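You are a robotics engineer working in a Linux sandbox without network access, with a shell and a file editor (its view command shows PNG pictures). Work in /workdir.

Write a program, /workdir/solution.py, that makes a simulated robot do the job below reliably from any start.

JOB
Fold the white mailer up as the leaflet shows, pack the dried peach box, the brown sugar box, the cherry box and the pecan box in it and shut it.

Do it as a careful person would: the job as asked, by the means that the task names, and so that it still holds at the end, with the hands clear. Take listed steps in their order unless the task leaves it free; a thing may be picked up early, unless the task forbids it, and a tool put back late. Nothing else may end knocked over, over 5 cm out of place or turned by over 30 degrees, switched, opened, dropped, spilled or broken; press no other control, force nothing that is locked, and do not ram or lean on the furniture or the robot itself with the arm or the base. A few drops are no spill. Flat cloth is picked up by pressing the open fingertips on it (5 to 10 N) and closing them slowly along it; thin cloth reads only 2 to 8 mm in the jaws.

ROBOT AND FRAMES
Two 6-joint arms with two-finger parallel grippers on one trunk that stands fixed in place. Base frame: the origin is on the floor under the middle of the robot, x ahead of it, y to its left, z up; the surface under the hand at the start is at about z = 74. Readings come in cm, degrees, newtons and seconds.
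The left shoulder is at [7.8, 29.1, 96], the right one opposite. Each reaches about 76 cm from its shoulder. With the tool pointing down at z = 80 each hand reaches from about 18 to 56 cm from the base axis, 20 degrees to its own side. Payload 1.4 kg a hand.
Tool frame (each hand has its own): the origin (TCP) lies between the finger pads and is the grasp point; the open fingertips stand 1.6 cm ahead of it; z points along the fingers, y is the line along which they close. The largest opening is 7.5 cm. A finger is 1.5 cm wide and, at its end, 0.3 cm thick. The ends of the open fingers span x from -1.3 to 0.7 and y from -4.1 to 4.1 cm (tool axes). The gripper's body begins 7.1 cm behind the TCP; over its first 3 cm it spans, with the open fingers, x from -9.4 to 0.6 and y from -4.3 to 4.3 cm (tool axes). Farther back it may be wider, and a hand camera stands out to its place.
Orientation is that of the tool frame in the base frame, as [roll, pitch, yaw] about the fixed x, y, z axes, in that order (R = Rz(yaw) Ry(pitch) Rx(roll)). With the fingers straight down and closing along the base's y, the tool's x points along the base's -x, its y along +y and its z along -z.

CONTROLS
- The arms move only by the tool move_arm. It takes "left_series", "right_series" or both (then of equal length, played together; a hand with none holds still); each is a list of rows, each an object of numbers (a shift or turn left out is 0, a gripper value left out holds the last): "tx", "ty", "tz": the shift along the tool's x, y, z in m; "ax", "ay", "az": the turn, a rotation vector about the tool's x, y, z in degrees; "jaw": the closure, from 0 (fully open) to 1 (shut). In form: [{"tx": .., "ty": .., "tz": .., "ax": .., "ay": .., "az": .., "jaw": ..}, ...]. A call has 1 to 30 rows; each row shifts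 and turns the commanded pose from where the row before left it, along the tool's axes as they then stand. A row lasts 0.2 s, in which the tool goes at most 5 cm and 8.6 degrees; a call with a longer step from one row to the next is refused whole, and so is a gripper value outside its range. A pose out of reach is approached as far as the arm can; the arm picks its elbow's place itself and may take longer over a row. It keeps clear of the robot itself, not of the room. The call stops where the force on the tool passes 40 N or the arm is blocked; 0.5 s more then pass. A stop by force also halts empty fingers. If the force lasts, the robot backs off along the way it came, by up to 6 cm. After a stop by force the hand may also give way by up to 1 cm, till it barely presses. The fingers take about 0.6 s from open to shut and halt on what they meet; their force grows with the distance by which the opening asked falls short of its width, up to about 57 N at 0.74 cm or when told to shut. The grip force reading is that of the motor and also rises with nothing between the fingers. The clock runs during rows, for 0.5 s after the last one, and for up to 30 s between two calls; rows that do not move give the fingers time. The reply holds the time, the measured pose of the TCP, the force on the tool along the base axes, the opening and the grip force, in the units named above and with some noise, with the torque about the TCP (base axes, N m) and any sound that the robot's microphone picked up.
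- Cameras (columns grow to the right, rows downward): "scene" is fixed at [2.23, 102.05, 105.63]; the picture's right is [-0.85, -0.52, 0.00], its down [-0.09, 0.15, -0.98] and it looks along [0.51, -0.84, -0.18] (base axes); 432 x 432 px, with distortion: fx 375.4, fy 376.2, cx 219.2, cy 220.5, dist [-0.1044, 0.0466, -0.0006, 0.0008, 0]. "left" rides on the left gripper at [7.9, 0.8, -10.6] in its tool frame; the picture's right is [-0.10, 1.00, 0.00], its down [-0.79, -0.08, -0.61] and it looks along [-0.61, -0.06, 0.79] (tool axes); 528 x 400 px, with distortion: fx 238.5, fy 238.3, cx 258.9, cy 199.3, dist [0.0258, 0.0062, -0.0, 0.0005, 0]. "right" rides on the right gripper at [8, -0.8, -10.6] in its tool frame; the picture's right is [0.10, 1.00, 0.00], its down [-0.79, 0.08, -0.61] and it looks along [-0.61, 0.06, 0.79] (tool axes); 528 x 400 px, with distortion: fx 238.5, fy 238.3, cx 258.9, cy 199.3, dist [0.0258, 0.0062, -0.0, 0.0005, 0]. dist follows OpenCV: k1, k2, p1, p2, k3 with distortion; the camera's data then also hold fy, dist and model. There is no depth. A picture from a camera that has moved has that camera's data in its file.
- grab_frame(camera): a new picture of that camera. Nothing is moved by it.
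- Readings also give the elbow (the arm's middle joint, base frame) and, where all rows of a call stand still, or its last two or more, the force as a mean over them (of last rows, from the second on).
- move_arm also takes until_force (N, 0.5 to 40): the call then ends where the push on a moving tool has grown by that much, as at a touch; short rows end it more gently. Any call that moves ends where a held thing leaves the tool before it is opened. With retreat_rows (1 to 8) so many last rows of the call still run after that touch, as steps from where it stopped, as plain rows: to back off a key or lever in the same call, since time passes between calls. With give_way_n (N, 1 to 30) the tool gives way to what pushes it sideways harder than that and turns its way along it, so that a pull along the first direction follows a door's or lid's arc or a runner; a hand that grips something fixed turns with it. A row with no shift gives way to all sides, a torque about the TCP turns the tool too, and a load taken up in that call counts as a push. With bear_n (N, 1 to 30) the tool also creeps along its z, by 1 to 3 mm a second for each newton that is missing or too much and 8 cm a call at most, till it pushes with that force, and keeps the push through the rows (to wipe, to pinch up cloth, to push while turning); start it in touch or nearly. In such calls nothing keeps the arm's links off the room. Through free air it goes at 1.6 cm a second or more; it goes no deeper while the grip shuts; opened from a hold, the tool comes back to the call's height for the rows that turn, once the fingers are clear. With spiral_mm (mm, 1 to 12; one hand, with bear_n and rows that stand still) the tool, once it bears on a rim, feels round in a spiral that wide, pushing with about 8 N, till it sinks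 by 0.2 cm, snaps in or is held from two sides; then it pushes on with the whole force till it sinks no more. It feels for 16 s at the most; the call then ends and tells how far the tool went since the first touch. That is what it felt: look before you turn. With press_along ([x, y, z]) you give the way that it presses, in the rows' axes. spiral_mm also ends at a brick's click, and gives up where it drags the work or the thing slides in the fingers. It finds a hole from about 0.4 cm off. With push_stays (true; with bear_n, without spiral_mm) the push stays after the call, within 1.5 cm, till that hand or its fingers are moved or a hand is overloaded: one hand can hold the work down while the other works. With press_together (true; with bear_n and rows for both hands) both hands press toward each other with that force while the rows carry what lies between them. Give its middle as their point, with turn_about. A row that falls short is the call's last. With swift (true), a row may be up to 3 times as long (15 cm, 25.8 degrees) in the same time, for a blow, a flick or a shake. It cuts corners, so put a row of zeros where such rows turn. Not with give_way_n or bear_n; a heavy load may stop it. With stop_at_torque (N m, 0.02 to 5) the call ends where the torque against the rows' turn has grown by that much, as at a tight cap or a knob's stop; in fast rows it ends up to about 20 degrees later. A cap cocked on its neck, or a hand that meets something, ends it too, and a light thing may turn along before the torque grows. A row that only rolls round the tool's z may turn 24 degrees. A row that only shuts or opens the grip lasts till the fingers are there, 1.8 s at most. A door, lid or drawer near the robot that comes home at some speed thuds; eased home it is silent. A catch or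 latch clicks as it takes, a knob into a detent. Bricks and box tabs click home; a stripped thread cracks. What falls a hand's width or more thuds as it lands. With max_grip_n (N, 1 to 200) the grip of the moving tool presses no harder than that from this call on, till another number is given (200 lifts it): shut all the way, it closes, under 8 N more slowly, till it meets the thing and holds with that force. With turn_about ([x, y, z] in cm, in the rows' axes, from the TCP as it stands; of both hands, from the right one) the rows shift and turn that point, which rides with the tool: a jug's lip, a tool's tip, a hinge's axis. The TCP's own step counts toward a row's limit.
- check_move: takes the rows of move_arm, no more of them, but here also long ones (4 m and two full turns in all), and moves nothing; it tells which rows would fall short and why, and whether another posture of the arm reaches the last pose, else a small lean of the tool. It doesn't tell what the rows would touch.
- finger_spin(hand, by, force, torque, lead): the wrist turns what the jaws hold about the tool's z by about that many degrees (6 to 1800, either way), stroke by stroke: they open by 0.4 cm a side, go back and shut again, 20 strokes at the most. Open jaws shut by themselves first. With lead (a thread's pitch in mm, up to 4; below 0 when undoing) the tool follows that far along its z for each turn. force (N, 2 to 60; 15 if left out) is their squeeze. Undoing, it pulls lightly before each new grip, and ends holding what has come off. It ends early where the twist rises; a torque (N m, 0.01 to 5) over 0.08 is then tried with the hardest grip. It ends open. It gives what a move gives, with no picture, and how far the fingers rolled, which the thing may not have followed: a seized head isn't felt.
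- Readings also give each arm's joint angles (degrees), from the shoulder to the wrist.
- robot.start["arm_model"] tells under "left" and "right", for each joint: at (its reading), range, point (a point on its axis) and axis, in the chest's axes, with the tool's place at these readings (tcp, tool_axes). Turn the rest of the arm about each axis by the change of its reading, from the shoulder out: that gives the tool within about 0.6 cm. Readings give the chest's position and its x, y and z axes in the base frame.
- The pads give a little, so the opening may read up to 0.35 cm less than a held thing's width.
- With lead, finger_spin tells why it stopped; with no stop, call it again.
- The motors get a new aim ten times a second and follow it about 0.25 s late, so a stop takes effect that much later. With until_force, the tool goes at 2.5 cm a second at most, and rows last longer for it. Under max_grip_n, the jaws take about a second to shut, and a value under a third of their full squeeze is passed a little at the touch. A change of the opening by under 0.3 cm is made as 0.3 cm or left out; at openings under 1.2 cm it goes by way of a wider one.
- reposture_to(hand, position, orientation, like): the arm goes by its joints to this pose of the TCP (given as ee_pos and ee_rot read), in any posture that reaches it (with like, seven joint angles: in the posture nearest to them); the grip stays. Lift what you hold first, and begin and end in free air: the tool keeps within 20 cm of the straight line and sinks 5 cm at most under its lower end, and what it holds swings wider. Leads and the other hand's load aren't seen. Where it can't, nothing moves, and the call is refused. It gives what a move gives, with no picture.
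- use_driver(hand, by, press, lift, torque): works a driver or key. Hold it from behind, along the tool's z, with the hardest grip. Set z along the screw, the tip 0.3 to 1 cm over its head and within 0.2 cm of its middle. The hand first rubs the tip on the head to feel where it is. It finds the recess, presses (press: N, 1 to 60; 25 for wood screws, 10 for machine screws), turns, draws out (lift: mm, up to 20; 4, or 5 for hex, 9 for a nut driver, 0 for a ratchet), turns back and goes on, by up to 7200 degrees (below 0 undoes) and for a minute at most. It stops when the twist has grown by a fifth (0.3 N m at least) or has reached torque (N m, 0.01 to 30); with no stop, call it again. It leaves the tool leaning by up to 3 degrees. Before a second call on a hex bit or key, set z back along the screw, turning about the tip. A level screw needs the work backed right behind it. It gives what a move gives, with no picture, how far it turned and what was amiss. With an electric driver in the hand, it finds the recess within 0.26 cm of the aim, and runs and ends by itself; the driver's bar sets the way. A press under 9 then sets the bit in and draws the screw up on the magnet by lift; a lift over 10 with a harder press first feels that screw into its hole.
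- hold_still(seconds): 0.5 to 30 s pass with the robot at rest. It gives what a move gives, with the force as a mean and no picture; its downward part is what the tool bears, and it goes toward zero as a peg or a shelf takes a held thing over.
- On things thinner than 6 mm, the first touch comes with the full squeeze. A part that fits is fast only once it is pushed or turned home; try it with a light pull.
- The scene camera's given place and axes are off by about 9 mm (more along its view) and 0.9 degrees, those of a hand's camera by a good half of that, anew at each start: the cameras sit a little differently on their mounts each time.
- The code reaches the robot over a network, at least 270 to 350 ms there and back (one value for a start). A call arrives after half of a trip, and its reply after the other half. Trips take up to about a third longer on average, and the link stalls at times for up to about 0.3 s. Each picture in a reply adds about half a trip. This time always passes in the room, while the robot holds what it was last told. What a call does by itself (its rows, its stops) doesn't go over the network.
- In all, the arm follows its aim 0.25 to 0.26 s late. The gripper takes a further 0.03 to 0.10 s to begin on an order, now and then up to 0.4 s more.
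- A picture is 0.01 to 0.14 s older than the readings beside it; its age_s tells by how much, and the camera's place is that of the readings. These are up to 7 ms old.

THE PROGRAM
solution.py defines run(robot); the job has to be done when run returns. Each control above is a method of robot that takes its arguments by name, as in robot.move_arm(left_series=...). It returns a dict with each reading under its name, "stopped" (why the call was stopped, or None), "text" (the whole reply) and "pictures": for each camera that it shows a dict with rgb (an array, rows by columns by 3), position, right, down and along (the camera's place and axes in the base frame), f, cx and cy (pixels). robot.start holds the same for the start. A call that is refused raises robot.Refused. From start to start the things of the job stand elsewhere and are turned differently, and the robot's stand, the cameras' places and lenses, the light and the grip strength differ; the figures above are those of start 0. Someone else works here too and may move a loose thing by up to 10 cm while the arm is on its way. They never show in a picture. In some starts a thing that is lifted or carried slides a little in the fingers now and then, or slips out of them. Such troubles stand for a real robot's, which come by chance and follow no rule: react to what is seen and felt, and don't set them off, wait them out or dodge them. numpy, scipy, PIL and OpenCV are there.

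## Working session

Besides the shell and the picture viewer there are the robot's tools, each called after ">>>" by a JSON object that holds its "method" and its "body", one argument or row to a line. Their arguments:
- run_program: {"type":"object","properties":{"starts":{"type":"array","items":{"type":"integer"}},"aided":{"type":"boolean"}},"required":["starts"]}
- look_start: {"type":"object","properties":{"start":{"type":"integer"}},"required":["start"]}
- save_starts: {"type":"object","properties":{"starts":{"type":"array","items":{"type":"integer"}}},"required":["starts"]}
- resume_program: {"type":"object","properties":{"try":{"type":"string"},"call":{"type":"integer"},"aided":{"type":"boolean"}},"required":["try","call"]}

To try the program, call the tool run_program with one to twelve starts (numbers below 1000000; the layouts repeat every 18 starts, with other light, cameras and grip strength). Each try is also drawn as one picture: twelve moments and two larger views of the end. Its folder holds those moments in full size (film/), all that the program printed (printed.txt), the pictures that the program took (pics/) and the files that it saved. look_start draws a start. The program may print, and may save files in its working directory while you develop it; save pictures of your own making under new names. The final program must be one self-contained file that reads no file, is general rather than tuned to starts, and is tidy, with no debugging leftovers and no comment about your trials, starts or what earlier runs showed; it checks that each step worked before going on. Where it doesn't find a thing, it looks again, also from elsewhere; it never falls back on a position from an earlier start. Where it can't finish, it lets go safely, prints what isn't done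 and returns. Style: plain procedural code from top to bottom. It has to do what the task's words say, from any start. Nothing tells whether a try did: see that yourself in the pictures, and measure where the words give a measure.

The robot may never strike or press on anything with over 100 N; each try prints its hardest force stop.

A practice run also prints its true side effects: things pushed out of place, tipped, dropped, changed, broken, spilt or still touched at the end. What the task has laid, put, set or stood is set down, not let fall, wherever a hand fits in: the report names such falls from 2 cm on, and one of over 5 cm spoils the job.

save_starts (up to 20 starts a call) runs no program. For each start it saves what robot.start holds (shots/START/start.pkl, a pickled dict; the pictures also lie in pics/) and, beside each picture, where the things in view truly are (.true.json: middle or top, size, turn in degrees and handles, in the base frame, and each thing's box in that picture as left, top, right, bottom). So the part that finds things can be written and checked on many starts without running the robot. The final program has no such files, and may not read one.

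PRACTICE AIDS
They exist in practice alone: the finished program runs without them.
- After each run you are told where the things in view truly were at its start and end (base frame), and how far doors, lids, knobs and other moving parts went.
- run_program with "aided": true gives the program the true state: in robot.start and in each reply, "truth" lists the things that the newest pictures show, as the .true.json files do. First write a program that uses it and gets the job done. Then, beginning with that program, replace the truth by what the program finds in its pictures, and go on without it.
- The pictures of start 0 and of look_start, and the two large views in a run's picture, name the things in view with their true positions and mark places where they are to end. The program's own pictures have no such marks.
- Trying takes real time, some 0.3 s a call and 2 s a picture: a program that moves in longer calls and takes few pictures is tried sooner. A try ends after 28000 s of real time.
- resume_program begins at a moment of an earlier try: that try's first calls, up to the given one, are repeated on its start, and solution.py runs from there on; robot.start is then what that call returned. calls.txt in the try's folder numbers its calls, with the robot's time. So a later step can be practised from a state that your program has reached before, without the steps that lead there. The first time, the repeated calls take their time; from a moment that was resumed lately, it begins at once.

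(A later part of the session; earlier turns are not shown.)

```bash
cd /workdir && cat src/h_walls.py; cat runs/107_start82/printed.txt; ls runs/107_start82 runs/107_start82/pics | head -100
```

```text
# ---------------------------------------------------------------- folding the walls

FLAT_PLACE, WORK_PLACE = (26, 0, 0), (40, 0, 0)


def mailer_place():
    return np.array([MAILER['x'], MAILER['y'], MAILER['yaw']])


def assume_place(place):
    MAILER.update(zip(('x', 'y', 'yaw'), place))


def mailer_is_at(place):
    return (abs(mailer_place() - place) < [1.8, 2.5, 5]).all()


def drag_blank(place):
    """Draws the flat blank to a place, with a fingertip in the corner behind each side panel."""
    def finger(hand, gap, height, **more):
        far = norm((at(hand, [6.8, 15.5, 0], leaning()).pose[0] - shoulder(hand))[:2])
        attitude = rot_z(-SIDE[hand] * MAILER['yaw']) @ leaning(np.clip(2 * (far - 41), 0, 30), 0, -30)
        return at(hand, [6.8 + gap, 15.5 + gap, height], attitude, **more)

    move({hand: swing(hand, finger(hand, 1.2, 10, width=0)) for hand in HANDS})
    move({hand: [finger(hand, 1.2, 1.3), finger(hand, 1.2, 0, rows=3), press(hand, -4 * UP),
                 finger(hand, 0, 0, push=[-1, -1, -4], rows=4)] for hand in HANDS})
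    assume_place(place)
    plans = {}
    for hand in HANDS:
        shift = finger(hand, 0, 0).pose[0] - ARM[hand].pose[0]
        pull = mirror(hand) @ shift * 2 / max(norm(shift), 2) + [0, -1, -4]
        plans[hand] = [finger(hand, 0, 0, push=pull, rows=16), press(hand, [0, -1, -2])]
    move(plans)
    move({hand: [finger(hand, .5, 0, push=0, rows=2)] for hand in HANDS})
    look()


def hold_down(hand, point, attitude, push, width=0):
    """Presses the fingertips on card that lies on the table."""
    def finger(height, **more):
        return at(hand, [*point, height], attitude, **more)

    go(hand, finger(max(where(hand)[2] - 8, 2), width=width), finger(2.5, pace=2), finger(1.3), finger(.3, rows=3),
       press(hand, -3 * UP), press(hand, push, 5))
    require(where(hand)[2] < 1.3, 'a finger has landed on something')


def lift_off(hand, height):
    go(hand, press(hand, 0), rise(hand, height))


def pry(hand, edge, radius, angle, force):
    """Raises a flat side panel by a pad's friction on its edge. Returns whether the panel is felt at the end."""
    def pad(point, **more):
        return at(hand, point, rot_x(-8) @ leaning(13), tip, **more)

    edge, inward, tip, holder = np.array([*edge, 0]), np.array([0, -1, 0]), (.5, 3, 1.6), OTHER[hand]
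    start, crease, holding = edge - 1.2 * inward, edge + radius * inward, ARM[holder].push
    go(hand, pad(start + 4 * UP, width=6), pad(start + UP, rows=3), pad(start, rows=3), press(hand, -3 * UP),
       pad(edge, push=3 * inward - 3 * UP, rows=3))
    move({hand: [press(hand, force * inward - 3 * UP, 5)],
          holder: [way(push=holding - base_push(hand, inward * (force - 5)), rows=5)]})
    note('load ' + fmt(where(hand, tip)))  #D
    go(hand, *[pad(crease - radius * rot_x(a) @ inward, rows=1,
                   push=rot_x(a) @ [0, -np.interp(a, (20, 45), (force, 4.5)), np.interp(a, (0, 10), (-2, 1.8))])
               for a in np.r_[0:16:1.6, np.linspace(16, angle, 8)]])
    end, resisted = where(hand, tip), norm(felt_force(hand)) > 2.3
    note('pried ' + fmt(end) + fmt(felt_force(hand)))  #D
    move({hand: [pad(end, push=0, rows=3), pad(edge - 1.5 * inward + (end[2] + 2) * UP)],
          holder: [way(push=holding, rows=3)]})
    return resisted


def on_wing(back, lid, wing, slant=12, along=7.0, out=3.2, front=0, tilt=0):
    """The point and attitude of a grip on the lid's wing.

    The floor may be raised about the front wall's crease (front), and the whole blank about its near edge (tilt).
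    """
    turn = tilt + front + np.array([0, back, back + lid])
    point = [-DEPTH - HEIGHT, 0, HALF] + rot_y(-tilt) @ [HEIGHT, 0, 0]
    for angle, reach in zip(turn, ([2 * DEPTH, 0, 0], [HEIGHT, 0, 0], [along, 8.66, 0])):
        point = point + rot_y(-angle) @ reach
    axes = rot_y(-turn[2]) @ rot_x(wing)
    return point + axes @ [0, out, 0], axes @ rot_z(-slant) @ rot_x(-90)


def start_front_wall(hand, holder):
    """Takes the lid's wing as a handle, and lifts the blank against its pinned front wall. Keeps hold of the wing."""
    def wing(*angles, push=0, rows=1, **raised):
        return at(hand, *on_wing(*angles, **raised), push=push, rows=rows)

    hold_down(holder, (18, 2), rot_x(-30) @ leaning(10), -16 * UP)
    point, attitude = on_wing(0, 0, 40)
    for force in (7, 9):
        go(hand, *swing(hand, at(hand, [20, 15, 8], leaning(13, 8))))
        if MAILER[hand + ' wing'] > 16 or pry(hand, (20.3, 15.1), 6.45, 45, force):
            break
    go(hand, at(hand, point + [0, 5, 4], attitude, width=5), at(hand, point + [0, 4, .6], attitude),
       at(hand, point + [0, 0, .6], attitude, rows=4), at(hand, point, attitude, width=0, rows=5))
    note('grip', hand)  #D
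    require(opening(hand) > .08, "the lid's wing is not in the hand")

    pin = leaning(0, 30, -90)
    lift_off(holder, 6)
    go(holder, at(holder, [-3, 8, 11], pin))
    go(hand, *[wing(0, 0, 40, tilt=tilt) for tilt in range(2, 15, 2)])
    ways = []
    for *place, tilt in np.linspace([*mailer_place(), 14], [*WORK_PLACE, 32], 14):
        assume_place(place)
        ways.append(wing(0, 0, 40, tilt=tilt))
    go(hand, *ways)
    go(holder, at(holder, [-9.3, 0, 6], pin))
    move({holder: [at(holder, [-9.3, 0, 2.8], pin, rows=3), at(holder, [-9, 0, .3], pin, push=-5 * UP, rows=6),
                   press(holder, -14 * UP, 5)],
          hand: [way(rows=3), wing(0, 0, 40, front=38, rows=6)]})
    go(hand, *[wing(3, 0, 40, front=a, push=rot_y(-a) @ UP) for a in range(40, 77, 4)])
    go(hand, *[wing(0, 0, 40, front=a) for a in range(72, 31, -5)])

    pin = leaning(15, 30, -90)
    lift_off(holder, 6)
    go(holder, at(holder, [-4, 0, 5], pin), at(holder, [-3, 0, 2.8], pin, rows=3))
    move({holder: [at(holder, [-3, 0, .3], pin, push=-7 * UP, rows=8), press(holder, [3, 0, -19], 5)],
          hand: [wing(*key, front=front) for *key, front in through([(0, 0, 40, 32), (48, 4, 34, 0)], 10)]})
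    MAILER.update({'front': 29, 'back': 48, 'lid': 4, hand + ' wing': 34})


def back_wall_is_up():
    return MAILER['back'] > 83


def raise_back_wall():
    """Folds the back wall far over by the lid's wing, so that it springs back to upright with the lid wide open."""
    hand, holder = 'left', 'right'

    def lead(keys):
        go(hand, *[at(hand, *on_wing(*key[:3]), push=[key[3], 0, key[4], 0, key[5], 0], rows=1)
                   for key in through(keys, 5)])

    if MAILER['back'] < 25:
        achieve('draw the blank close', mailer_is_at, drag_blank, FLAT_PLACE)
        start_front_wall(hand, holder)
    else:
        hold_down(holder, (-3, 0), leaning(15, 30, -90), [3, 0, -19])
        angles = MAILER['back'], MAILER['lid'], MAILER[hand + ' wing']
        go(hand, *swing(hand, at(hand, *on_wing(*angles, out=11), width=4)))
        go(hand, at(hand, *on_wing(*angles), pace=1.5), way(width=0, rows=5))
        require(opening(hand) > .08, "the lid's wing is not in the hand")
    note('floor', hand, holder)  #D
    # The angles of back wall, lid and wing, the forward and upward push, and the torque.
    keys = [(62, -6, 28, -5, 1.5, 45), (85, -26, 22, -7.5, -2, 65), (112, -50, 20, -7.5, -5, 65)]
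    lead([(MAILER['back'], MAILER['lid'], MAILER[hand + ' wing'], 0, 0, 0),
          *[key for key in keys[:-1] if key[0] > MAILER['back']], keys[-1]])
    for _ in range(3):
        # The lid's crease resists being bent backward, and then gives all at once.
        note('break', hand)  #D
        if where(hand)[0] < on_wing(*keys[-1][:3])[0][0] - .3:
            break
        go(hand, way(push=ARM[hand].push * 1.2, rows=4))
    lead([keys[-1], (135, -68, 20, -3, -9, 35), (150, -80, 20, -1.5, -13, 12), (166, -93, 20, -1, -17, -5)])
    note('over', hand)  #D
    wait(20)  # a crease takes its set only with time
    lead([(166, -93, 20, -1, -17, -5), (125, -62, 22, 0, -2, 0), (96, -52, 25, 0, 0, 0)])
    let_go(hand, 4)
    go(hand, at(hand, *on_wing(96, -52, 25, out=9)))
    go(hand, at(hand, [2, 22, 14], leaning(0, 40, -40)))
    lift_off(holder, 3)
    look({'back': 89, 'lid': -45, hand + ' wing': 22, 'left back ear': -45, 'right back ear': -45})


def front_wall_is_up():
    return MAILER['front'] > 85 or ear_is_in('left', 'front')


def raise_front_wall():
    """Pushes the front wall far over, so that it springs back to upright."""
    hand, holder, tip, start = 'left', 'right', (.3, .25, 1.6), MAILER['front']

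    def against(angle, force, gap=0, rows=1):
        """The wall's edge bears on the side of the finger until it is upright; then the fingertip bears on its face."""
        point = [-DEPTH - gap, 5, HALF] + rot_y(angle) @ [-HEIGHT, 0, -HALF] + rot_y(max(angle, 90)) @ [1.8, 0, 0]
        room = at(hand, point, leaning()).pose[0][0] - TRUNK - 8.3
        pitch = np.clip(min(110 - angle, 4 * room), 0, 18)
        return at(hand, point, leaning(pitch, 40, -90), tip, push=rot_y(max(angle - 3, 75)) @ UP * force, rows=rows)

    go(hand, at(hand, [-14, 10, 12], leaning(0, 30, -90), width=0))
    hold_down(holder, (2.2, 4.5), leaning(2, 42, -90), [-2.5, 0, -18])
    go(hand, against(start, 0, 1.5, 10), against(start, 1, 0, 3),
       *[against(a, 3) for a in np.linspace(start + 5, 134, 15)])
    note('135', hand, holder)  #D
    go(hand, *[against(a, (a - 120) / 3.3) for a in range(138, 167, 4)], way(rows=2))
    note('over', hand)  #D
    wait(1.1)
    go(hand, against(158, 8), against(152, 4), against(145, 2), *[against(a, 0) for a in range(135, 70, -8)],
       at(hand, [-10, 8, 11], leaning(0, 30, -90), tip))
    lift_off(holder, 3)
    look({'front': 89, 'left front ear': -35, 'right front ear': -35})


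def wall_is_locked(hand):
    """A side wall whose tabs are not in their slots springs far open."""
    return MAILER[hand + ' outer'] > 80 and MAILER[hand + ' top'] + MAILER[hand + ' inner'] > 160


def steady(holder, width):
    """Holds the mailer while the other hand works on its own side: by the floor, or by the wall if that is locked."""
    if wall_is_locked(holder):
        def clamp(height, **more):
            return at(holder, [-1.5, 9.45, height], leaning(32), (.5, 0, 1.6), **more)

        go(holder, *swing(holder, clamp(13, width=3.5)), clamp(4, pace=1.5), way(width=0, rows=5),
           press(holder, [0, 1, -11]))
        note('clamp', holder)  #D
        require(.6 < opening(holder) < 1.3, 'the side wall is not in the hand')
    else:
        hold_down(holder, (0, 4), leaning(0, 25, -90), [0, -1.5, -16], width)


def fold_ear(hand, wall):
    """Sweeps an ear inward with one finger, and pinches it against its wall so that it springs back to square."""
    sign, attitude = 1 if wall == 'front' else -1, leaning(0, 44, 84)

    def behind(angle, force):
        normal = np.array([sign * cos(angle), -sin(angle), 0])
        point = np.array([sign * (4.3 * sin(angle) - DEPTH), 9.5 + 4.3 * cos(angle), 3]) - .3 * normal
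        width = max(0, sign * point[0] + DEPTH + np.interp(angle, (90, 125), (1.8, .3)))
        return at(hand, point, attitude, (0, -sign * (width / 2 + .1), 1.6), push=force * normal * [angle < 90, 1, 0],
                  width=width, rows=1)

    def outside(x, y, z, width, rows):
        return at(hand, [-sign * x, y, z], attitude, (0, sign * width / 2, 1.6), width=width, rows=rows)

    go(hand, at(hand, [-12.3 * sign, 21, 6], attitude, width=0), at(hand, [-12.3 * sign, 16, 3.5], attitude),
       at(hand, [-11.7 * sign, 12.5, 3.5], attitude, rows=3))
    go(hand, *[behind(angle, np.interp(angle, (-30, 0), (0, 2))) for angle in range(-45, 126, 10)])
    go(hand, behind(135, 1), behind(145, 1), behind(155, 0), behind(166, 0), way(rows=3), max_grip_n=9)
    note('pinch', hand)  #D
    if wall == 'front':
        go(hand, *[outside(6.09, 6.7, 3, width, 1) for width in (2.4, 3.2, 4, 4)], max_grip_n=200)
        go(hand, outside(6.1, 7.5, 5, 4, 3), outside(5.9, 9, 10, 4, 5))
    else:
        wait(2.6)
        go(hand, *[outside(6.09, 6.7, 3, width, 1) for width in (2.4, 3.4, 4.4, 5.4, 6.4, 7.4, 7.4)], max_grip_n=200)
        go(hand, outside(6.5, 7, 3, 7.4, 3))
        go(hand, outside(6.5, 14, 4, 7.4, 8), outside(6.5, 21, 6, 7.4, 3))


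def ear_is_in(hand, wall):
    return MAILER[f'{hand} {wall} ear'] > 78


def ears_are_in(hand):
    return wall_is_locked(hand) or ear_is_in(hand, 'front') and ear_is_in(hand, 'back')


def fold_ears(hand):
    go(hand, *swing(hand, at(hand, [-6, 22, 13], leaning(0, 30, 30))))
    steady(OTHER[hand], OPEN)
    for wall, pitch in (('back', -3), ('front', 1)):
        if ear_is_in(hand, wall):
            continue
        if not wall_is_locked(OTHER[hand]):
            # The back of a finger braces the wall; if that tipped inward, the ear would jam on the side panel.
            go(OTHER[hand], at(OTHER[hand], [0, 4, .55], leaning(pitch, 25, -90), rows=3))
            note('brace', OTHER[hand])  #D
        fold_ear(hand, wall)
    if wall_is_locked(OTHER[hand]):
        let_go(OTHER[hand], 3.5)
    look({hand + ' front ear': 88, hand + ' back ear': 90})


def seat_walls():
    """Presses on the inner edges of both side walls with the backs of the fingers, so that the tabs sit deep."""
    def edge(hand, height, **more):
        return at(hand, [-.5, 7.7, height], leaning(0, 17, 90), width=0, **more)

    move({hand: swing(hand, edge(hand, 12)) for hand in HANDS})
    move({hand: [edge(hand, 8.5), edge(hand, 7.3, push=-13 * UP, rows=6), way(rows=3)] for hand in HANDS})
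    note('seat', *HANDS)  #D
    move({hand: [edge(hand, 7.5, push=0, rows=3), edge(hand, 10)] for hand in HANDS})
    look()


def roll_side_wall(hand):
    """Raises an outer wall, rolls the inner wall over the ears and presses its tabs home."""
    holder, attitude = OTHER[hand], leaning(15)

    def under(outer, bend, radius, roll, inward, down, width, rows=1):
        point = ([-.8, WIDTH, HALF] + rot_x(outer) @ [0, HEIGHT, 0] + rot_x(outer + bend / 2) @ [0, .69, 0]
                 + rot_x(outer + bend) @ [0, radius, -HALF])
        return at(hand, point, rot_x(-roll) @ attitude, (.5, -width / 2 - .2, 1.6), push=[0, -inward, -down],
                  width=width, rows=rows)

    def astride(bend, top, radius, lean, down, torque, squeeze):
        point = [-.8, 9.75, 7.44] + rot_x(90 + top) @ [0, .69, 0] + rot_x(90 + bend) @ [0, radius, -HALF]
        across = rot_x(lean)[:, 1]
        width = (9.89 - point[1]) / across[1] if lean <= 0 else ([0, 9.89, 7.5] - point) @ across
        return at(hand, point + across * width / 2, rot_x(lean) @ attitude, (.5, 0, 1.6), push=[0, -3, -down, torque],
                  width=width - squeeze, rows=1)

    def clamp(lean, down, torque):
        return at(hand, [-.8, 9.43 + 2.2 * sin(lean), 2.9], rot_x(lean) @ attitude, (.5, 0, 1.6),
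                  push=[0, -3, -down, torque], width=0, rows=4)

    if MAILER[hand + ' outer'] < 25 and not ears_are_in(hand):
        fold_ears(hand)
    go(hand, *swing(hand, at(hand, [0, 24, 12], attitude, width=0)))
    steady(holder, 5.2)
    outer, bend = MAILER[hand + ' outer'], MAILER[hand + ' top'] + MAILER[hand + ' inner']
    if outer > 25:
        keys = [(outer - 20, bend - 45, 3, 25, 0, 0, 6.5), (outer, bend, 2.3, 25, .5, 1.5, 6.5),
                (88, max(bend + 10, 80), 1.8, 28, 2.5, 3.5, 6.5), (88, max(bend + 15, 92), 3.3, 30, 2, 3, 6.5)]
        go(hand, under(*keys[0], rows=8))
    else:
        require(bend + outer > 7 or any(pry(hand, (0, 24.88), 8.7, 48, force) for force in (6.5, 8.5)),
                'the side panel does not come up')
        go(hand, *[at(hand, [0, y, z], rot_x(-40) @ attitude, (.5, -.25, 1.6), width=0, rows=rows)
                   for y, z, rows in ((27.5, 7, 5), (27, 2, 3), (26, .4, 3), (23.5, .4, 3), (22.9, 1.4, 2))])
        note('under', hand)  #D
        # Once the wall is up, the finger is set anew close to the two creases at its top, so that the outer one gives.
        keys = [(2, 8, 5.3, 40, 0, 0, 0), (14, 45, 5.2, 40, 1, -1, 0), (45, 46, 5, 35, 1.5, 0, 0),
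                (86, 46, 5, 25, 1.5, 1, 0), (42, 14, 4, 42, 0, 0, 0), (46, 18, 1.3, 42, 0, 0, 0),
                (86, 32, 1.4, 33, 1.5, 1, OPEN), (88, 65, 1.4, 30, 4.5, 6, OPEN), (88, 92, 1.8, 32, 3, 6, OPEN),
                (88, 92, 4.6, 38, 1.5, 3, OPEN)]
    for pair in zip(keys, keys[1:]):
        go(hand, *[under(*key) for key in through(pair, 6)])
    note('up', hand)  #D
    if not wall_is_locked(holder):
        lift_off(holder, 2)
        hold_down(holder, (0, 8), leaning(0, 35, -90), [0, -1.5, -12], 5.2)
    keys = [(97, 78, 4.6, -38, 3, 0, 0), (122, 98, 4.4, -26, 3, 0, 0), (140, 100, 4.6, -8, 5, 0, 0),
            (150, 100, 5, 16, 6, 0, 0), (163, 100, 5, 18, 3, 10, 0), (172, 80, 5, 18, 3, 50, .2),
            (180, 70, 5, 18, 3, 50, .3)][int(bend > 95):]
    LINK.heard = ''
    for pair in zip(keys, keys[1:]):
        go(hand, *[astride(*key) for key in through(pair, 6)])
        pair[1][0] in (163, 180) and note(f'roll{pair[1][0]}', hand)  #D
    go(hand, clamp(10, 3, 50), clamp(0, 3, 20), max_grip_n=15)
    go(hand, clamp(5, 8, 80), clamp(12, 8, 80))
    note('click', hand)  #D
    go(hand, clamp(0, 10, 0))
    clicked = 'click' in LINK.heard
    let_go(hand, 4 if clicked else OPEN)
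    go(hand, rise(hand, 7))
    if wall_is_locked(holder):
        let_go(holder, 3.5)
    look({hand + ' outer': 90, hand + ' top': 80, hand + ' inner': 100} if clicked else
         {hand + ' outer': 52, hand + ' top': 40, hand + ' inner': 68})
    if all(map(wall_is_locked, HANDS)):
        seat_walls()


While trying to lock the left wall: the pictures show that it has not worked
While trying to fold the right ears in: the pictures show that it has not worked
While trying to lock the right wall: a finger has landed on something
While trying to lock the right wall: stopped in row 15 (left hand): the force on the tool passed its limit at 40 N (the readings are from after the stop); the commanded pose is now the measured one
While trying to lock the right wall: the pictures show that it has not worked
While trying to lock the right wall: a finger has landed on something
While trying to lock the right wall: stopped in row 15 (left hand): the force on the tool passed its limit at 54 N (the readings are from after the stop); the commanded pose is now the measured one
Stopped: failed to lock the right wall. Not done: fold the mailer, pack the boxes, shut the mailer.
runs/107_start82:
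calls.txt
film
film.png
pics
printed.txt
solution.py

runs/107_start82/pics:
000_left.json
000_left.png
000_right.json
000_right.png
000_scene.json
000_scene.png
006_left.json
006_left.png
009_left.json
009_left.png
013_left.json
013_left.png
017_left.json
017_left.png
020_left.json
020_left.png
024_left.json
024_left.png
027_left.json
027_left.png
031_left.json
031_left.png
035_left.json
035_left.png
039_left.json
039_left.png
045_right.json
045_right.png
049_right.json
049_right.png
052_right.json
052_right.png
056_right.json
056_right.png
059_right.json
059_right.png
063_right.json
063_right.png
066_right.json
066_right.png
070_right.json
070_right.png
074_right.json
074_right.png
078_right.json
078_right.png
085_left.json
085_left.png
086_right.json
086_right.png
090_left.json
090_left.png
091_right.json
091_right.png
095_left.json
095_left.png
096_right.json
096_right.png
099_left.json
099_left.png
100_right.json
100_right.png
106_right.json
106_right.png
110_right.json
110_right.png
113_right.json
113_right.png
134_right.json
134_right.png
140_right.json
140_right.png
143_right.json
143_right.png
146_right.json
146_right.png
168_right.json
168_right.png
173_left.json
173_left.png
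176_left.json
176_left.png
180_left.json
180_left.png
200_left.json
200_left.png
215_left.json
215_left.png
216_right.json
216_right.png
219_left.json
```

```bash
cd /workdir && ls runs/107_start82/pics | grep png | tail -n +48 | paste -s; cat mm.py; cat src/dev.py; cat mk.sh; cat x0.py; cat g.sh; head -c 1200 runs/107_start82/calls.txt
```

```text
285_left.png	286_right.png	289_left.png	290_right.png	309_left.png	310_right.png	314_left.png	315_right.png	353_left.png	354_right.png	358_left.png	359_right.png	425_left.png	426_right.png	429_left.png	430_right.png	450_left.png	451_right.png	456_left.png	457_right.png	460_left.png	461_right.png	510_left.png	511_right.png	514_left.png	515_right.png	551_left.png	552_right.png	555_left.png	556_right.png	576_left.png	577_right.png	582_left.png	583_right.png	586_left.png	587_right.png	609_left.png	610_right.png	613_left.png	614_right.png	671_left.png	672_right.png	677_left.png	678_right.png	681_left.png	682_right.png	718_left.png	719_right.png	724_left.png	725_right.png	728_left.png	729_right.png	776_left.png	777_right.png	780_left.png	781_right.png	800_left.png	801_right.png	806_left.png	807_right.png	810_left.png	811_right.png	847_left.png	848_right.png	851_left.png	852_right.png	855_left.png	856_right.png	859_left.png	860_right.png	866_left.png	867_right.png	870_left.png	871_right.png	906_left.png	907_right.png	913_left.png	914_right.png	917_left.png	918_right.png
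import sys,glob
from PIL import Image,ImageDraw
# mm.py RUNDIR cols call...
d,c=sys.argv[1],int(sys.argv[2]); ps=[p for k in sys.argv[3:] for p in sorted(glob.glob(f'runs/{d}/pics/{int(k):03d}_*.png'))]
W,H=1400//c,1400//c*400//528; out=Image.new('RGB',(W*c,H*((len(ps)+c-1)//c)))
for i,p in enumerate(ps):
    im=Image.open(p).convert('RGB').resize((W,H)); ImageDraw.Draw(im).text((3,3),p.split('/')[-1],fill=(255,0,0)); out.paste(im,(i%c*W,i//c*H))
out.save('v/m.png')


# ================= development only
import pickle, copy, traceback, time
np.set_printoptions(precision=2, suppress=True, linewidth=200)
DEV = SimpleNamespace(out=[], views=[], snaps={}, calls=0, truth={}, shown={}, dry=False, q={}, log=[])
SHORT = {'front': 'F', 'back': 'B', 'lid': 'L', 'flap': 'T'}; LONG = {'front wall': 'front', 'back wall': 'back', 'lid': 'lid', 'tuck flap': 'flap'}
for s_ in HANDS:
    for n_, m_, a_ in (('front ear', 'front ear', 'fe'), ('back ear', 'back ear', 'be'), ('outer wall', 'outer', 'O'), ('wall top', 'top', 't'), ('inner wall', 'inner', 'I'), ('lid wing', 'wing', 'W')):
        SHORT[f'{s_} {m_}'] = s_[0] + a_; LONG[f'{s_} {n_}'] = f'{s_} {m_}'
def take_truth(r):
    t = r.get('truth') or []; t = t if isinstance(t, list) else t['things']; T = {x['name'].replace('white mailer ', ''): x for x in t}; out = {}
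    for n, x in T.items():
        if n in LONG: out[LONG[n]] = x['now']
        if n.endswith(' box'): out[n] = (*x['centre'], x['yaw'], x['tilt'])
    for n, off, turn in (('left outer wall', (0, 9.83, 0), 0), ('right outer wall', (0, -9.83, 0), 180), ('front wall', (-6.15, 0, 0), -90), ('back wall', (6.15, 0, 0), 90)):
        if n in T:
            y = (np.degrees(np.arctan2(T[n]['axis'][1], T[n]['axis'][0])) + turn + 180) % 360 - 180; c = T[n]['pivot'] - rot_z(y) @ off; out.update(x=c[0], y=c[1], yaw=y, z=c[2])
    if 'white mailer' in T: m = T['white mailer']; out.update(x=m['centre'][0], y=m['centre'][1], z=m['centre'][2]); out.setdefault('yaw', m['yaw'] + 90)
    DEV.fresh = out; DEV.truth.update(out)
class Spy:
    def __init__(s, robot): s.robot = robot; s.start = robot.start; s.Refused = robot.Refused; take_truth(robot.start)
    def __getattr__(s, n):
        def f(**k):
            r = getattr(s.robot, n)(**k); DEV.calls += 1; take_truth(r); DEV.heard = getattr(DEV, 'heard', '') + ' '.join(l for l in r.get('text', '').splitlines() if 'heard' in l)
            DEV.log.append((DEV.calls, n, {a: b for a, b in r.items() if a not in ('pictures', 'truth')}, dict(DEV.fresh), {h: dict(vars(ARM[h])) for h in HANDS}, state())); return r
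        return f
def fmt(v, d=1): return '(' + ' '.join(f'{x:.{d}f}' for x in v) + ')'
def note(s, *hs):
    T = DEV.truth; M = frame(MAILER)[1]
    for n, a in SHORT.items():
        if abs(T.get(n, 0) - DEV.shown.get(n, 0)) > (.9 if len(a) == 1 else 2.5): s += f' {a}={T[n]:.0f}'; DEV.shown[n] = T[n]
    if 'x' in T:
        m = np.array([T['x'], T['y'], T['z'] - 74.1, T['yaw'] / 5])
        if abs(m - DEV.shown.get('m', 0)).max() > .25: s += ' M' + fmt(m * [1, 1, 1, 5]); DEV.shown['m'] = m
    for h in hs: s += f" {h[0]}{fmt(where(h))} e{fmt(mirror(h) @ M.T @ (present_pose(h)[0] - ARM[h].pose[0]))} F{fmt(mirror(h) @ M.T @ felt_force(h), 0)}" + (f' w{opening(h)}' if opening(h) > .05 else '')
    DEV.out.append(f"{DEV.calls} {s} {getattr(DEV, 'heard', '')}"); DEV.heard = ''
def state(): return copy.deepcopy({k: globals()[k] for k in ('MAILER', 'PLACES', 'PACKED', 'LOCKED') if k in globals()})
def snap(name): DEV.snaps[DEV.calls] = copy.deepcopy(({h: vars(ARM[h]) for h in HANDS}, state())); note('== ' + name)
def dev_view(hand, picture, readings):
    DEV.views.append(dict(call=DEV.calls, hand=hand, picture=picture, readings=readings, truth=dict(DEV.truth), fresh=dict(DEV.fresh), mailer=dict(MAILER)))
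def dev_joints(hand, joints, pose): DEV.q[hand] = joints; DEV.dry and DEV.dry.joints(hand, joints, pose)
def dev_tracks(tracks): DEV.dry and DEV.dry.tracks(tracks)
def restore(robot):
    import glob
    key = lambda r: (list(r.get('left_ee_pos', [])), list(r.get('right_ee_pos', [])))
    for f in sorted(glob.glob('/workdir/runs/*/calls.pkl'))[::-1]:
        L = pickle.load(open(f, 'rb')); m = [e[0] for e in L['log'] if abs(e[2].get('t', -9) - robot.start['t']) < .3 and np.abs(np.subtract(key(e[2]), key(robot.start))).max() < .06] if L['cam'] == L['cam'] else []
        if m: break
    call = m[0]; DEV.log = [e for e in L['log'] if e[0] <= call]
    later = [c for c in L['snaps'] if c >= call and all(e[1] == 'grab_frame' for e in L['log'] if call < e[0] <= c)]
    arm, more = L['snaps'][later[0]] if later else ({h: dict(DEV.log[-1][4][h], command=L['log'][len(DEV.log)][4][h]['command']) for h in HANDS}, DEV.log[-1][5])
    DEV.snaps = {c: s for c, s in L['snaps'].items() if c < call}; DEV.snaps[call] = copy.deepcopy((arm, more))
    for h in HANDS: vars(ARM[h]).update(arm[h]); DEV.q[h] = inverse(h, ARM[h].command)
    LINK.robot = robot; LINK.reply = [e[2] for e in DEV.log if 'left_ee_pos' in e[2]][-1]; DEV.calls = call
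    for e in DEV.log: DEV.truth.update(e[3])
    globals().update(more); note('from ' + f.split('/')[-2])
real_run = globals().get('run')
def run(robot):
    t0 = time.time(), time.process_time()
    try: (globals().get('main') or real_run)(Spy(robot))
    except Exception as e:
        DEV.out.append(f'EXC {DEV.calls} {repr(e)[:200]} ' + '>'.join(f'{x.name}:{x.lineno}' for x in traceback.extract_tb(e.__traceback__)[1:]))
    DEV.out.append(f'END real {time.time() - t0[0]:.0f} cpu {time.process_time() - t0[1]:.0f}')
    if DEV.dry: return
    pickle.dump(dict(views=DEV.views, snaps=DEV.snaps, log=DEV.log, arm={h: vars(ARM[h]) for h in HANDS}), open('log.pkl', 'wb')); pickle.dump(dict(snaps=DEV.snaps, log=DEV.log, cam=0), open('calls.pkl', 'wb')); open('o.txt', 'w').write('\n'.join(DEV.out) + '\n')
def dev_look(expected):
    if DEV.dry: return
    if not hasattr(DEV, 'gauge'):
        e = [e for e in DEV.log if e[5]['MAILER']['x']][0]; t = {}; [t.update(x[3]) for x in DEV.log if x[0] <= e[0]]; DEV.gauge = {k: e[5]['MAILER'][k] - t.get(k, 0) for k in ('x', 'y', 'yaw')}
    w = traceback.extract_stack()[-3].name; DEV.views[-1]['look'] = dict(expected=expected, gauge=DEV.gauge, where=w); T = DEV.truth
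    if DEV.fresh:
        d = [MAILER[k] - T[k] - DEV.gauge[k] for k in ('x', 'y', 'yaw')]
        bad = ([fmt(d)] if abs(np.array(d) / [.45, .45, 1.5]).max() > 1 else []) + [f'{a}{MAILER[k] - T.get(k, 0):+.0f}' for k, a in SHORT.items() if a[1:] not in ('t', 'I') and abs(MAILER[k] - T.get(k, 0)) > (2.5 if a in 'FBL' else 5 if a == 'T' else 9)]
        if bad: w += ' [look ' + ' '.join(bad) + ']'
    else: DEV.truth.update(MAILER, z=74.1)
    snap(w)
cat src/[a-z]_*.py src/dev.py $1 > solution.py; python3 dry.py $2 2>&1 | cut -c1-200 | awk 'NR<25 || /END/ || /EXC/'
# usage: g.sh RUNPREFIX regex
for d in /workdir/runs/$1*; do grep -E "$2" $d/o.txt | sed "s/^/$(echo $d | sed 's/.*start//'): /" | cut -c1-${3:-170}; done
1 0.2 s check_move
2 3.8 s move_arm
3 4.2 s check_move
4 7.5 s move_arm
5 8.1 s grab_frame
6 8.7 s check_move
7 11.9 s move_arm
8 12.3 s grab_frame
9 12.8 s check_move
10 15.7 s move_arm
11 16.1 s grab_frame
12 16.7 s check_move
13 19.6 s move_arm
14 20.0 s grab_frame
15 20.5 s check_move
16 23.4 s move_arm
17 23.8 s grab_frame
18 24.3 s check_move
19 28.6 s move_arm
20 29.0 s grab_frame
21 29.5 s check_move
22 33.4 s move_arm
23 33.7 s grab_frame
24 34.3 s check_move
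25 38.2 s move_arm
26 38.7 s grab_frame
27 39.2 s check_move
28 42.7 s move_arm
29 43.2 s grab_frame
30 43.8 s check_move
31 47.1 s move_arm
32 47.5 s grab_frame
33 48.2 s check_move
34 52.9 s move_arm
35 53.3 s check_move
36 56.7 s move_arm
37 57.1 s grab_frame
38 57.7 s check_move
39 61.0 s move_arm
40 61.4 s grab_frame
41 62.0 s check_move
42 64.9 s move_arm
43 65.2 s grab_frame
44 65.8 s check_move
45 68.7 s move_arm
46 69.1 s grab_frame
47 69.6 s check_move
48 72.5 s move_arm
49 73.0 s grab_frame
50 73.6 s check_move
51 77.7 s move_arm
52 78.1 s grab_frame
53 78.6 s check_move
54 82.6 s move_arm
55 82.9 s grab_frame
56 83.5 s check_move
57 87.4 s move_arm
58 87.8 s grab_frame
59 88.4 s check_move
60 91.9 s move_a
```

View /workdir/runs/107_start82/film.png

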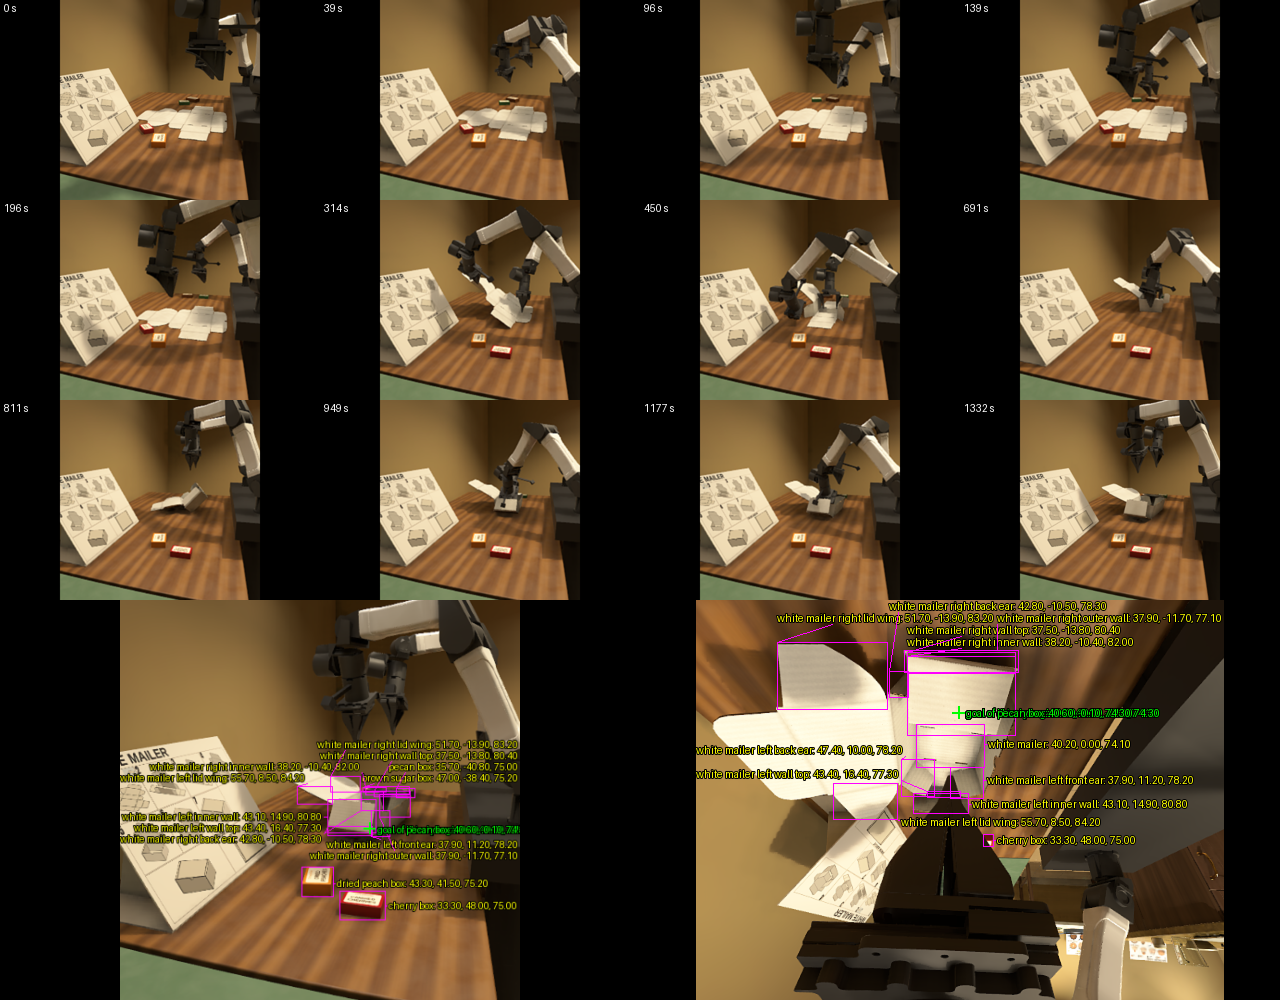

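```bash
cd /workdir && python3 mm.py 107_start82 4 353 354 358 359 425 426 429 430 510 511 514 515 551 552 555 556
```

```text
(no output)
```

View /workdir/v/m.png

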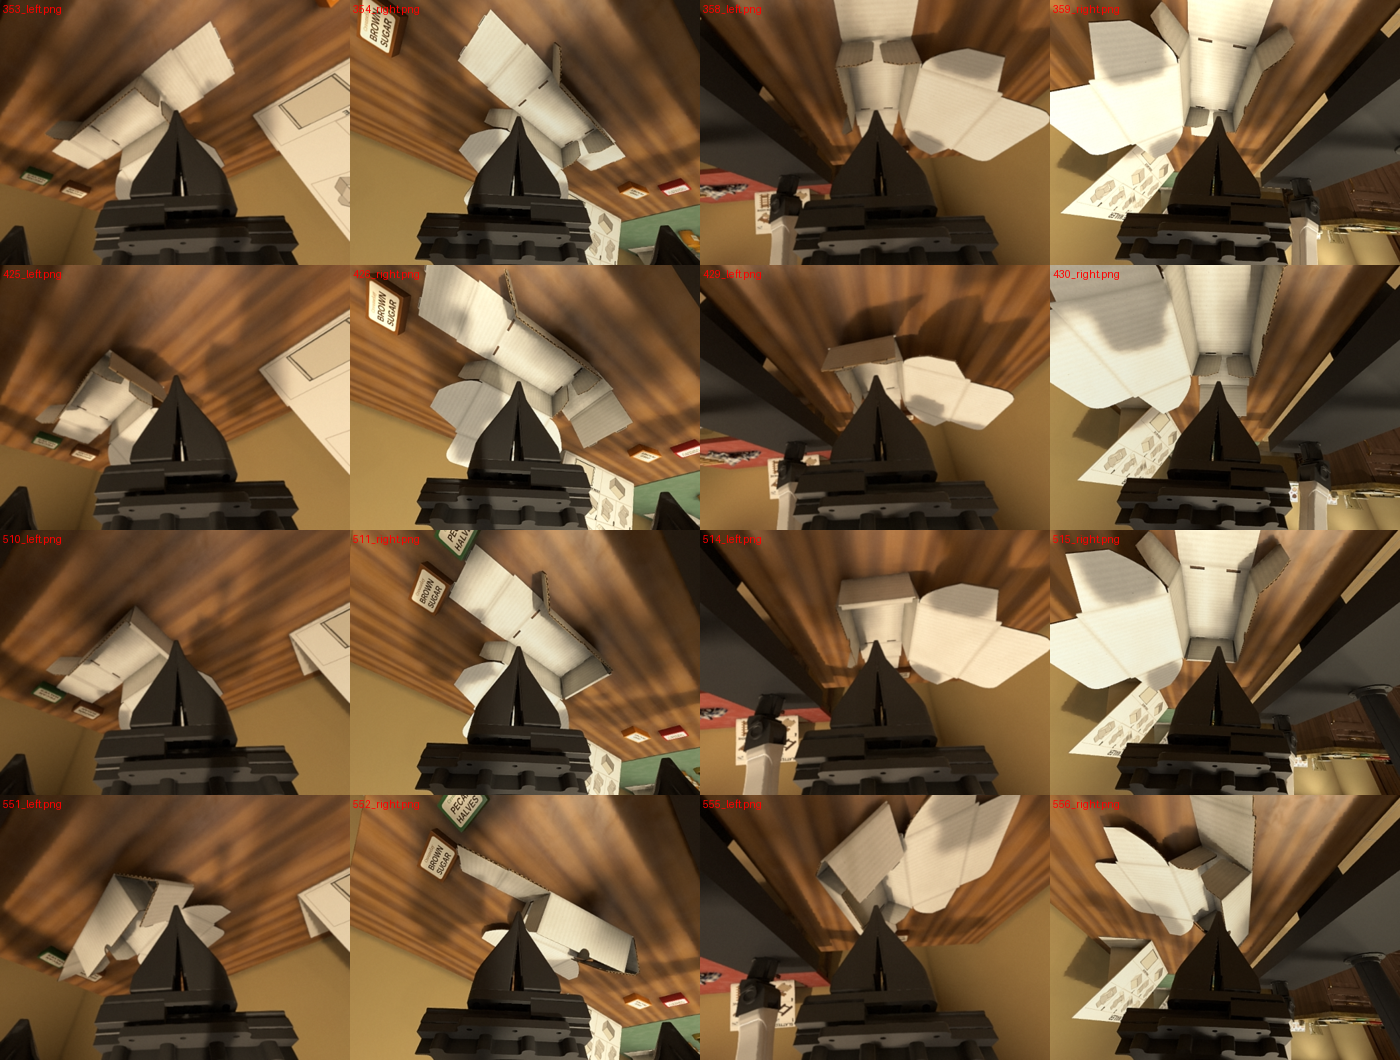

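```bash
cd /workdir && python3 mm.py 107_start82 4 582 583 586 587 609 610 613 614 677 678 681 682 724 725 728 729; python3 - <<'E'
from PIL import Image
import glob
out=Image.new('RGB',(1400,700))
for i,(p,b) in enumerate([('runs/107_start82/pics/515_right.png',(170,110,320,230)),('runs/107_start82/pics/511_right.png',(280,150,430,270))]):
    out.paste(Image.open(p).crop(b).resize((700,560),Image.LANCZOS),(i*700,0))
out.crop((0,0,1400,560)).save('v/z.png')
E
sed -n 360,560p runs/107_start82/calls.txt | grep -v check_move | awk '{printf "%s:%s:%s ", $1,$2,substr($4,1,4)}'; ls runs/107_start82/film
```

```text
361:576.2:move 363:578.7:move 365:581.5:move 367:584.5:move 369:587.4:move 371:589.5:move 373:592.0:move 375:593.8:move 377:597.5:move 379:601.4:move 380:601.8:grab 381:602.3:grab 383:605.9:move 384:606.3:grab 385:606.8:grab 387:611.1:move 389:613.1:move 391:614.9:move 393:616.8:move 395:618.8:move 397:620.6:move 399:623.0:move 400:624.1:repo 401:625.2:repo 403:628.7:move 404:629.1:grab 405:630.4:grab 407:633.2:move 409:637.8:move 410:638.2:grab 411:638.7:grab 413:642.4:move 414:642.8:grab 415:643.4:grab 417:650.1:move 419:656.3:move 421:659.2:move 423:661.6:move 425:664.1:move 427:666.6:move 429:668.9:move 431:673.2:move 433:675.7:move 435:678.2:move 437:681.1:move 439:684.1:move 441:687.0:move 443:688.8:move 445:690.8:move 447:694.1:move 449:697.0:move 451:700.6:move 453:703.2:move 455:705.8:move 457:707.7:move 459:711.4:move 461:715.0:move 462:715.4:grab 463:716.0:grab 465:719.7:move 466:720.0:grab 467:720.6:grab 469:728.2:move 471:736.2:move 473:741.1:move 475:746.0:move 477:748.8:move 478:752.2:hold 480:755.0:move 482:756.9:move 484:760.4:move 486:764.4:move 488:769.3:move 490:772.0:move 492:774.1:move 494:777.0:move 496:780.6:move 498:783.4:move 500:789.0:move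 501:789.3:grab 502:789.9:grab 504:793.7:move 505:794.1:grab 506:794.8:grab 508:800.0:move 510:801.9:move 512:803.7:move 514:805.6:move 516:807.3:move 518:809.0:move 520:811.0:move 521:812.1:repo 522:813.2:repo 524:817.3:move 525:817.7:grab 526:818.9:grab 528:821.7:move 530:827.0:move 531:827.4:grab 532:828.0:grab 534:832.0:move 535:832.4:grab 536:833.0:grab 538:842.2:move 540:848.3:move 542:850.2:move 544:855.2:move 546:860.1:move 548:862.8:move 550:864.9:move 552:867.8:move 554:872.0:move 556:877.6:move 557:878.0:grab 558:878.5:grab 560:882.3:move 00_0s.png
01_39s.png
02_96s.png
03_139s.png
04_196s.png
05_314s.png
06_450s.png
07_691s.png
08_811s.png
09_949s.png
10_1177s.png
11_1332s.png
```

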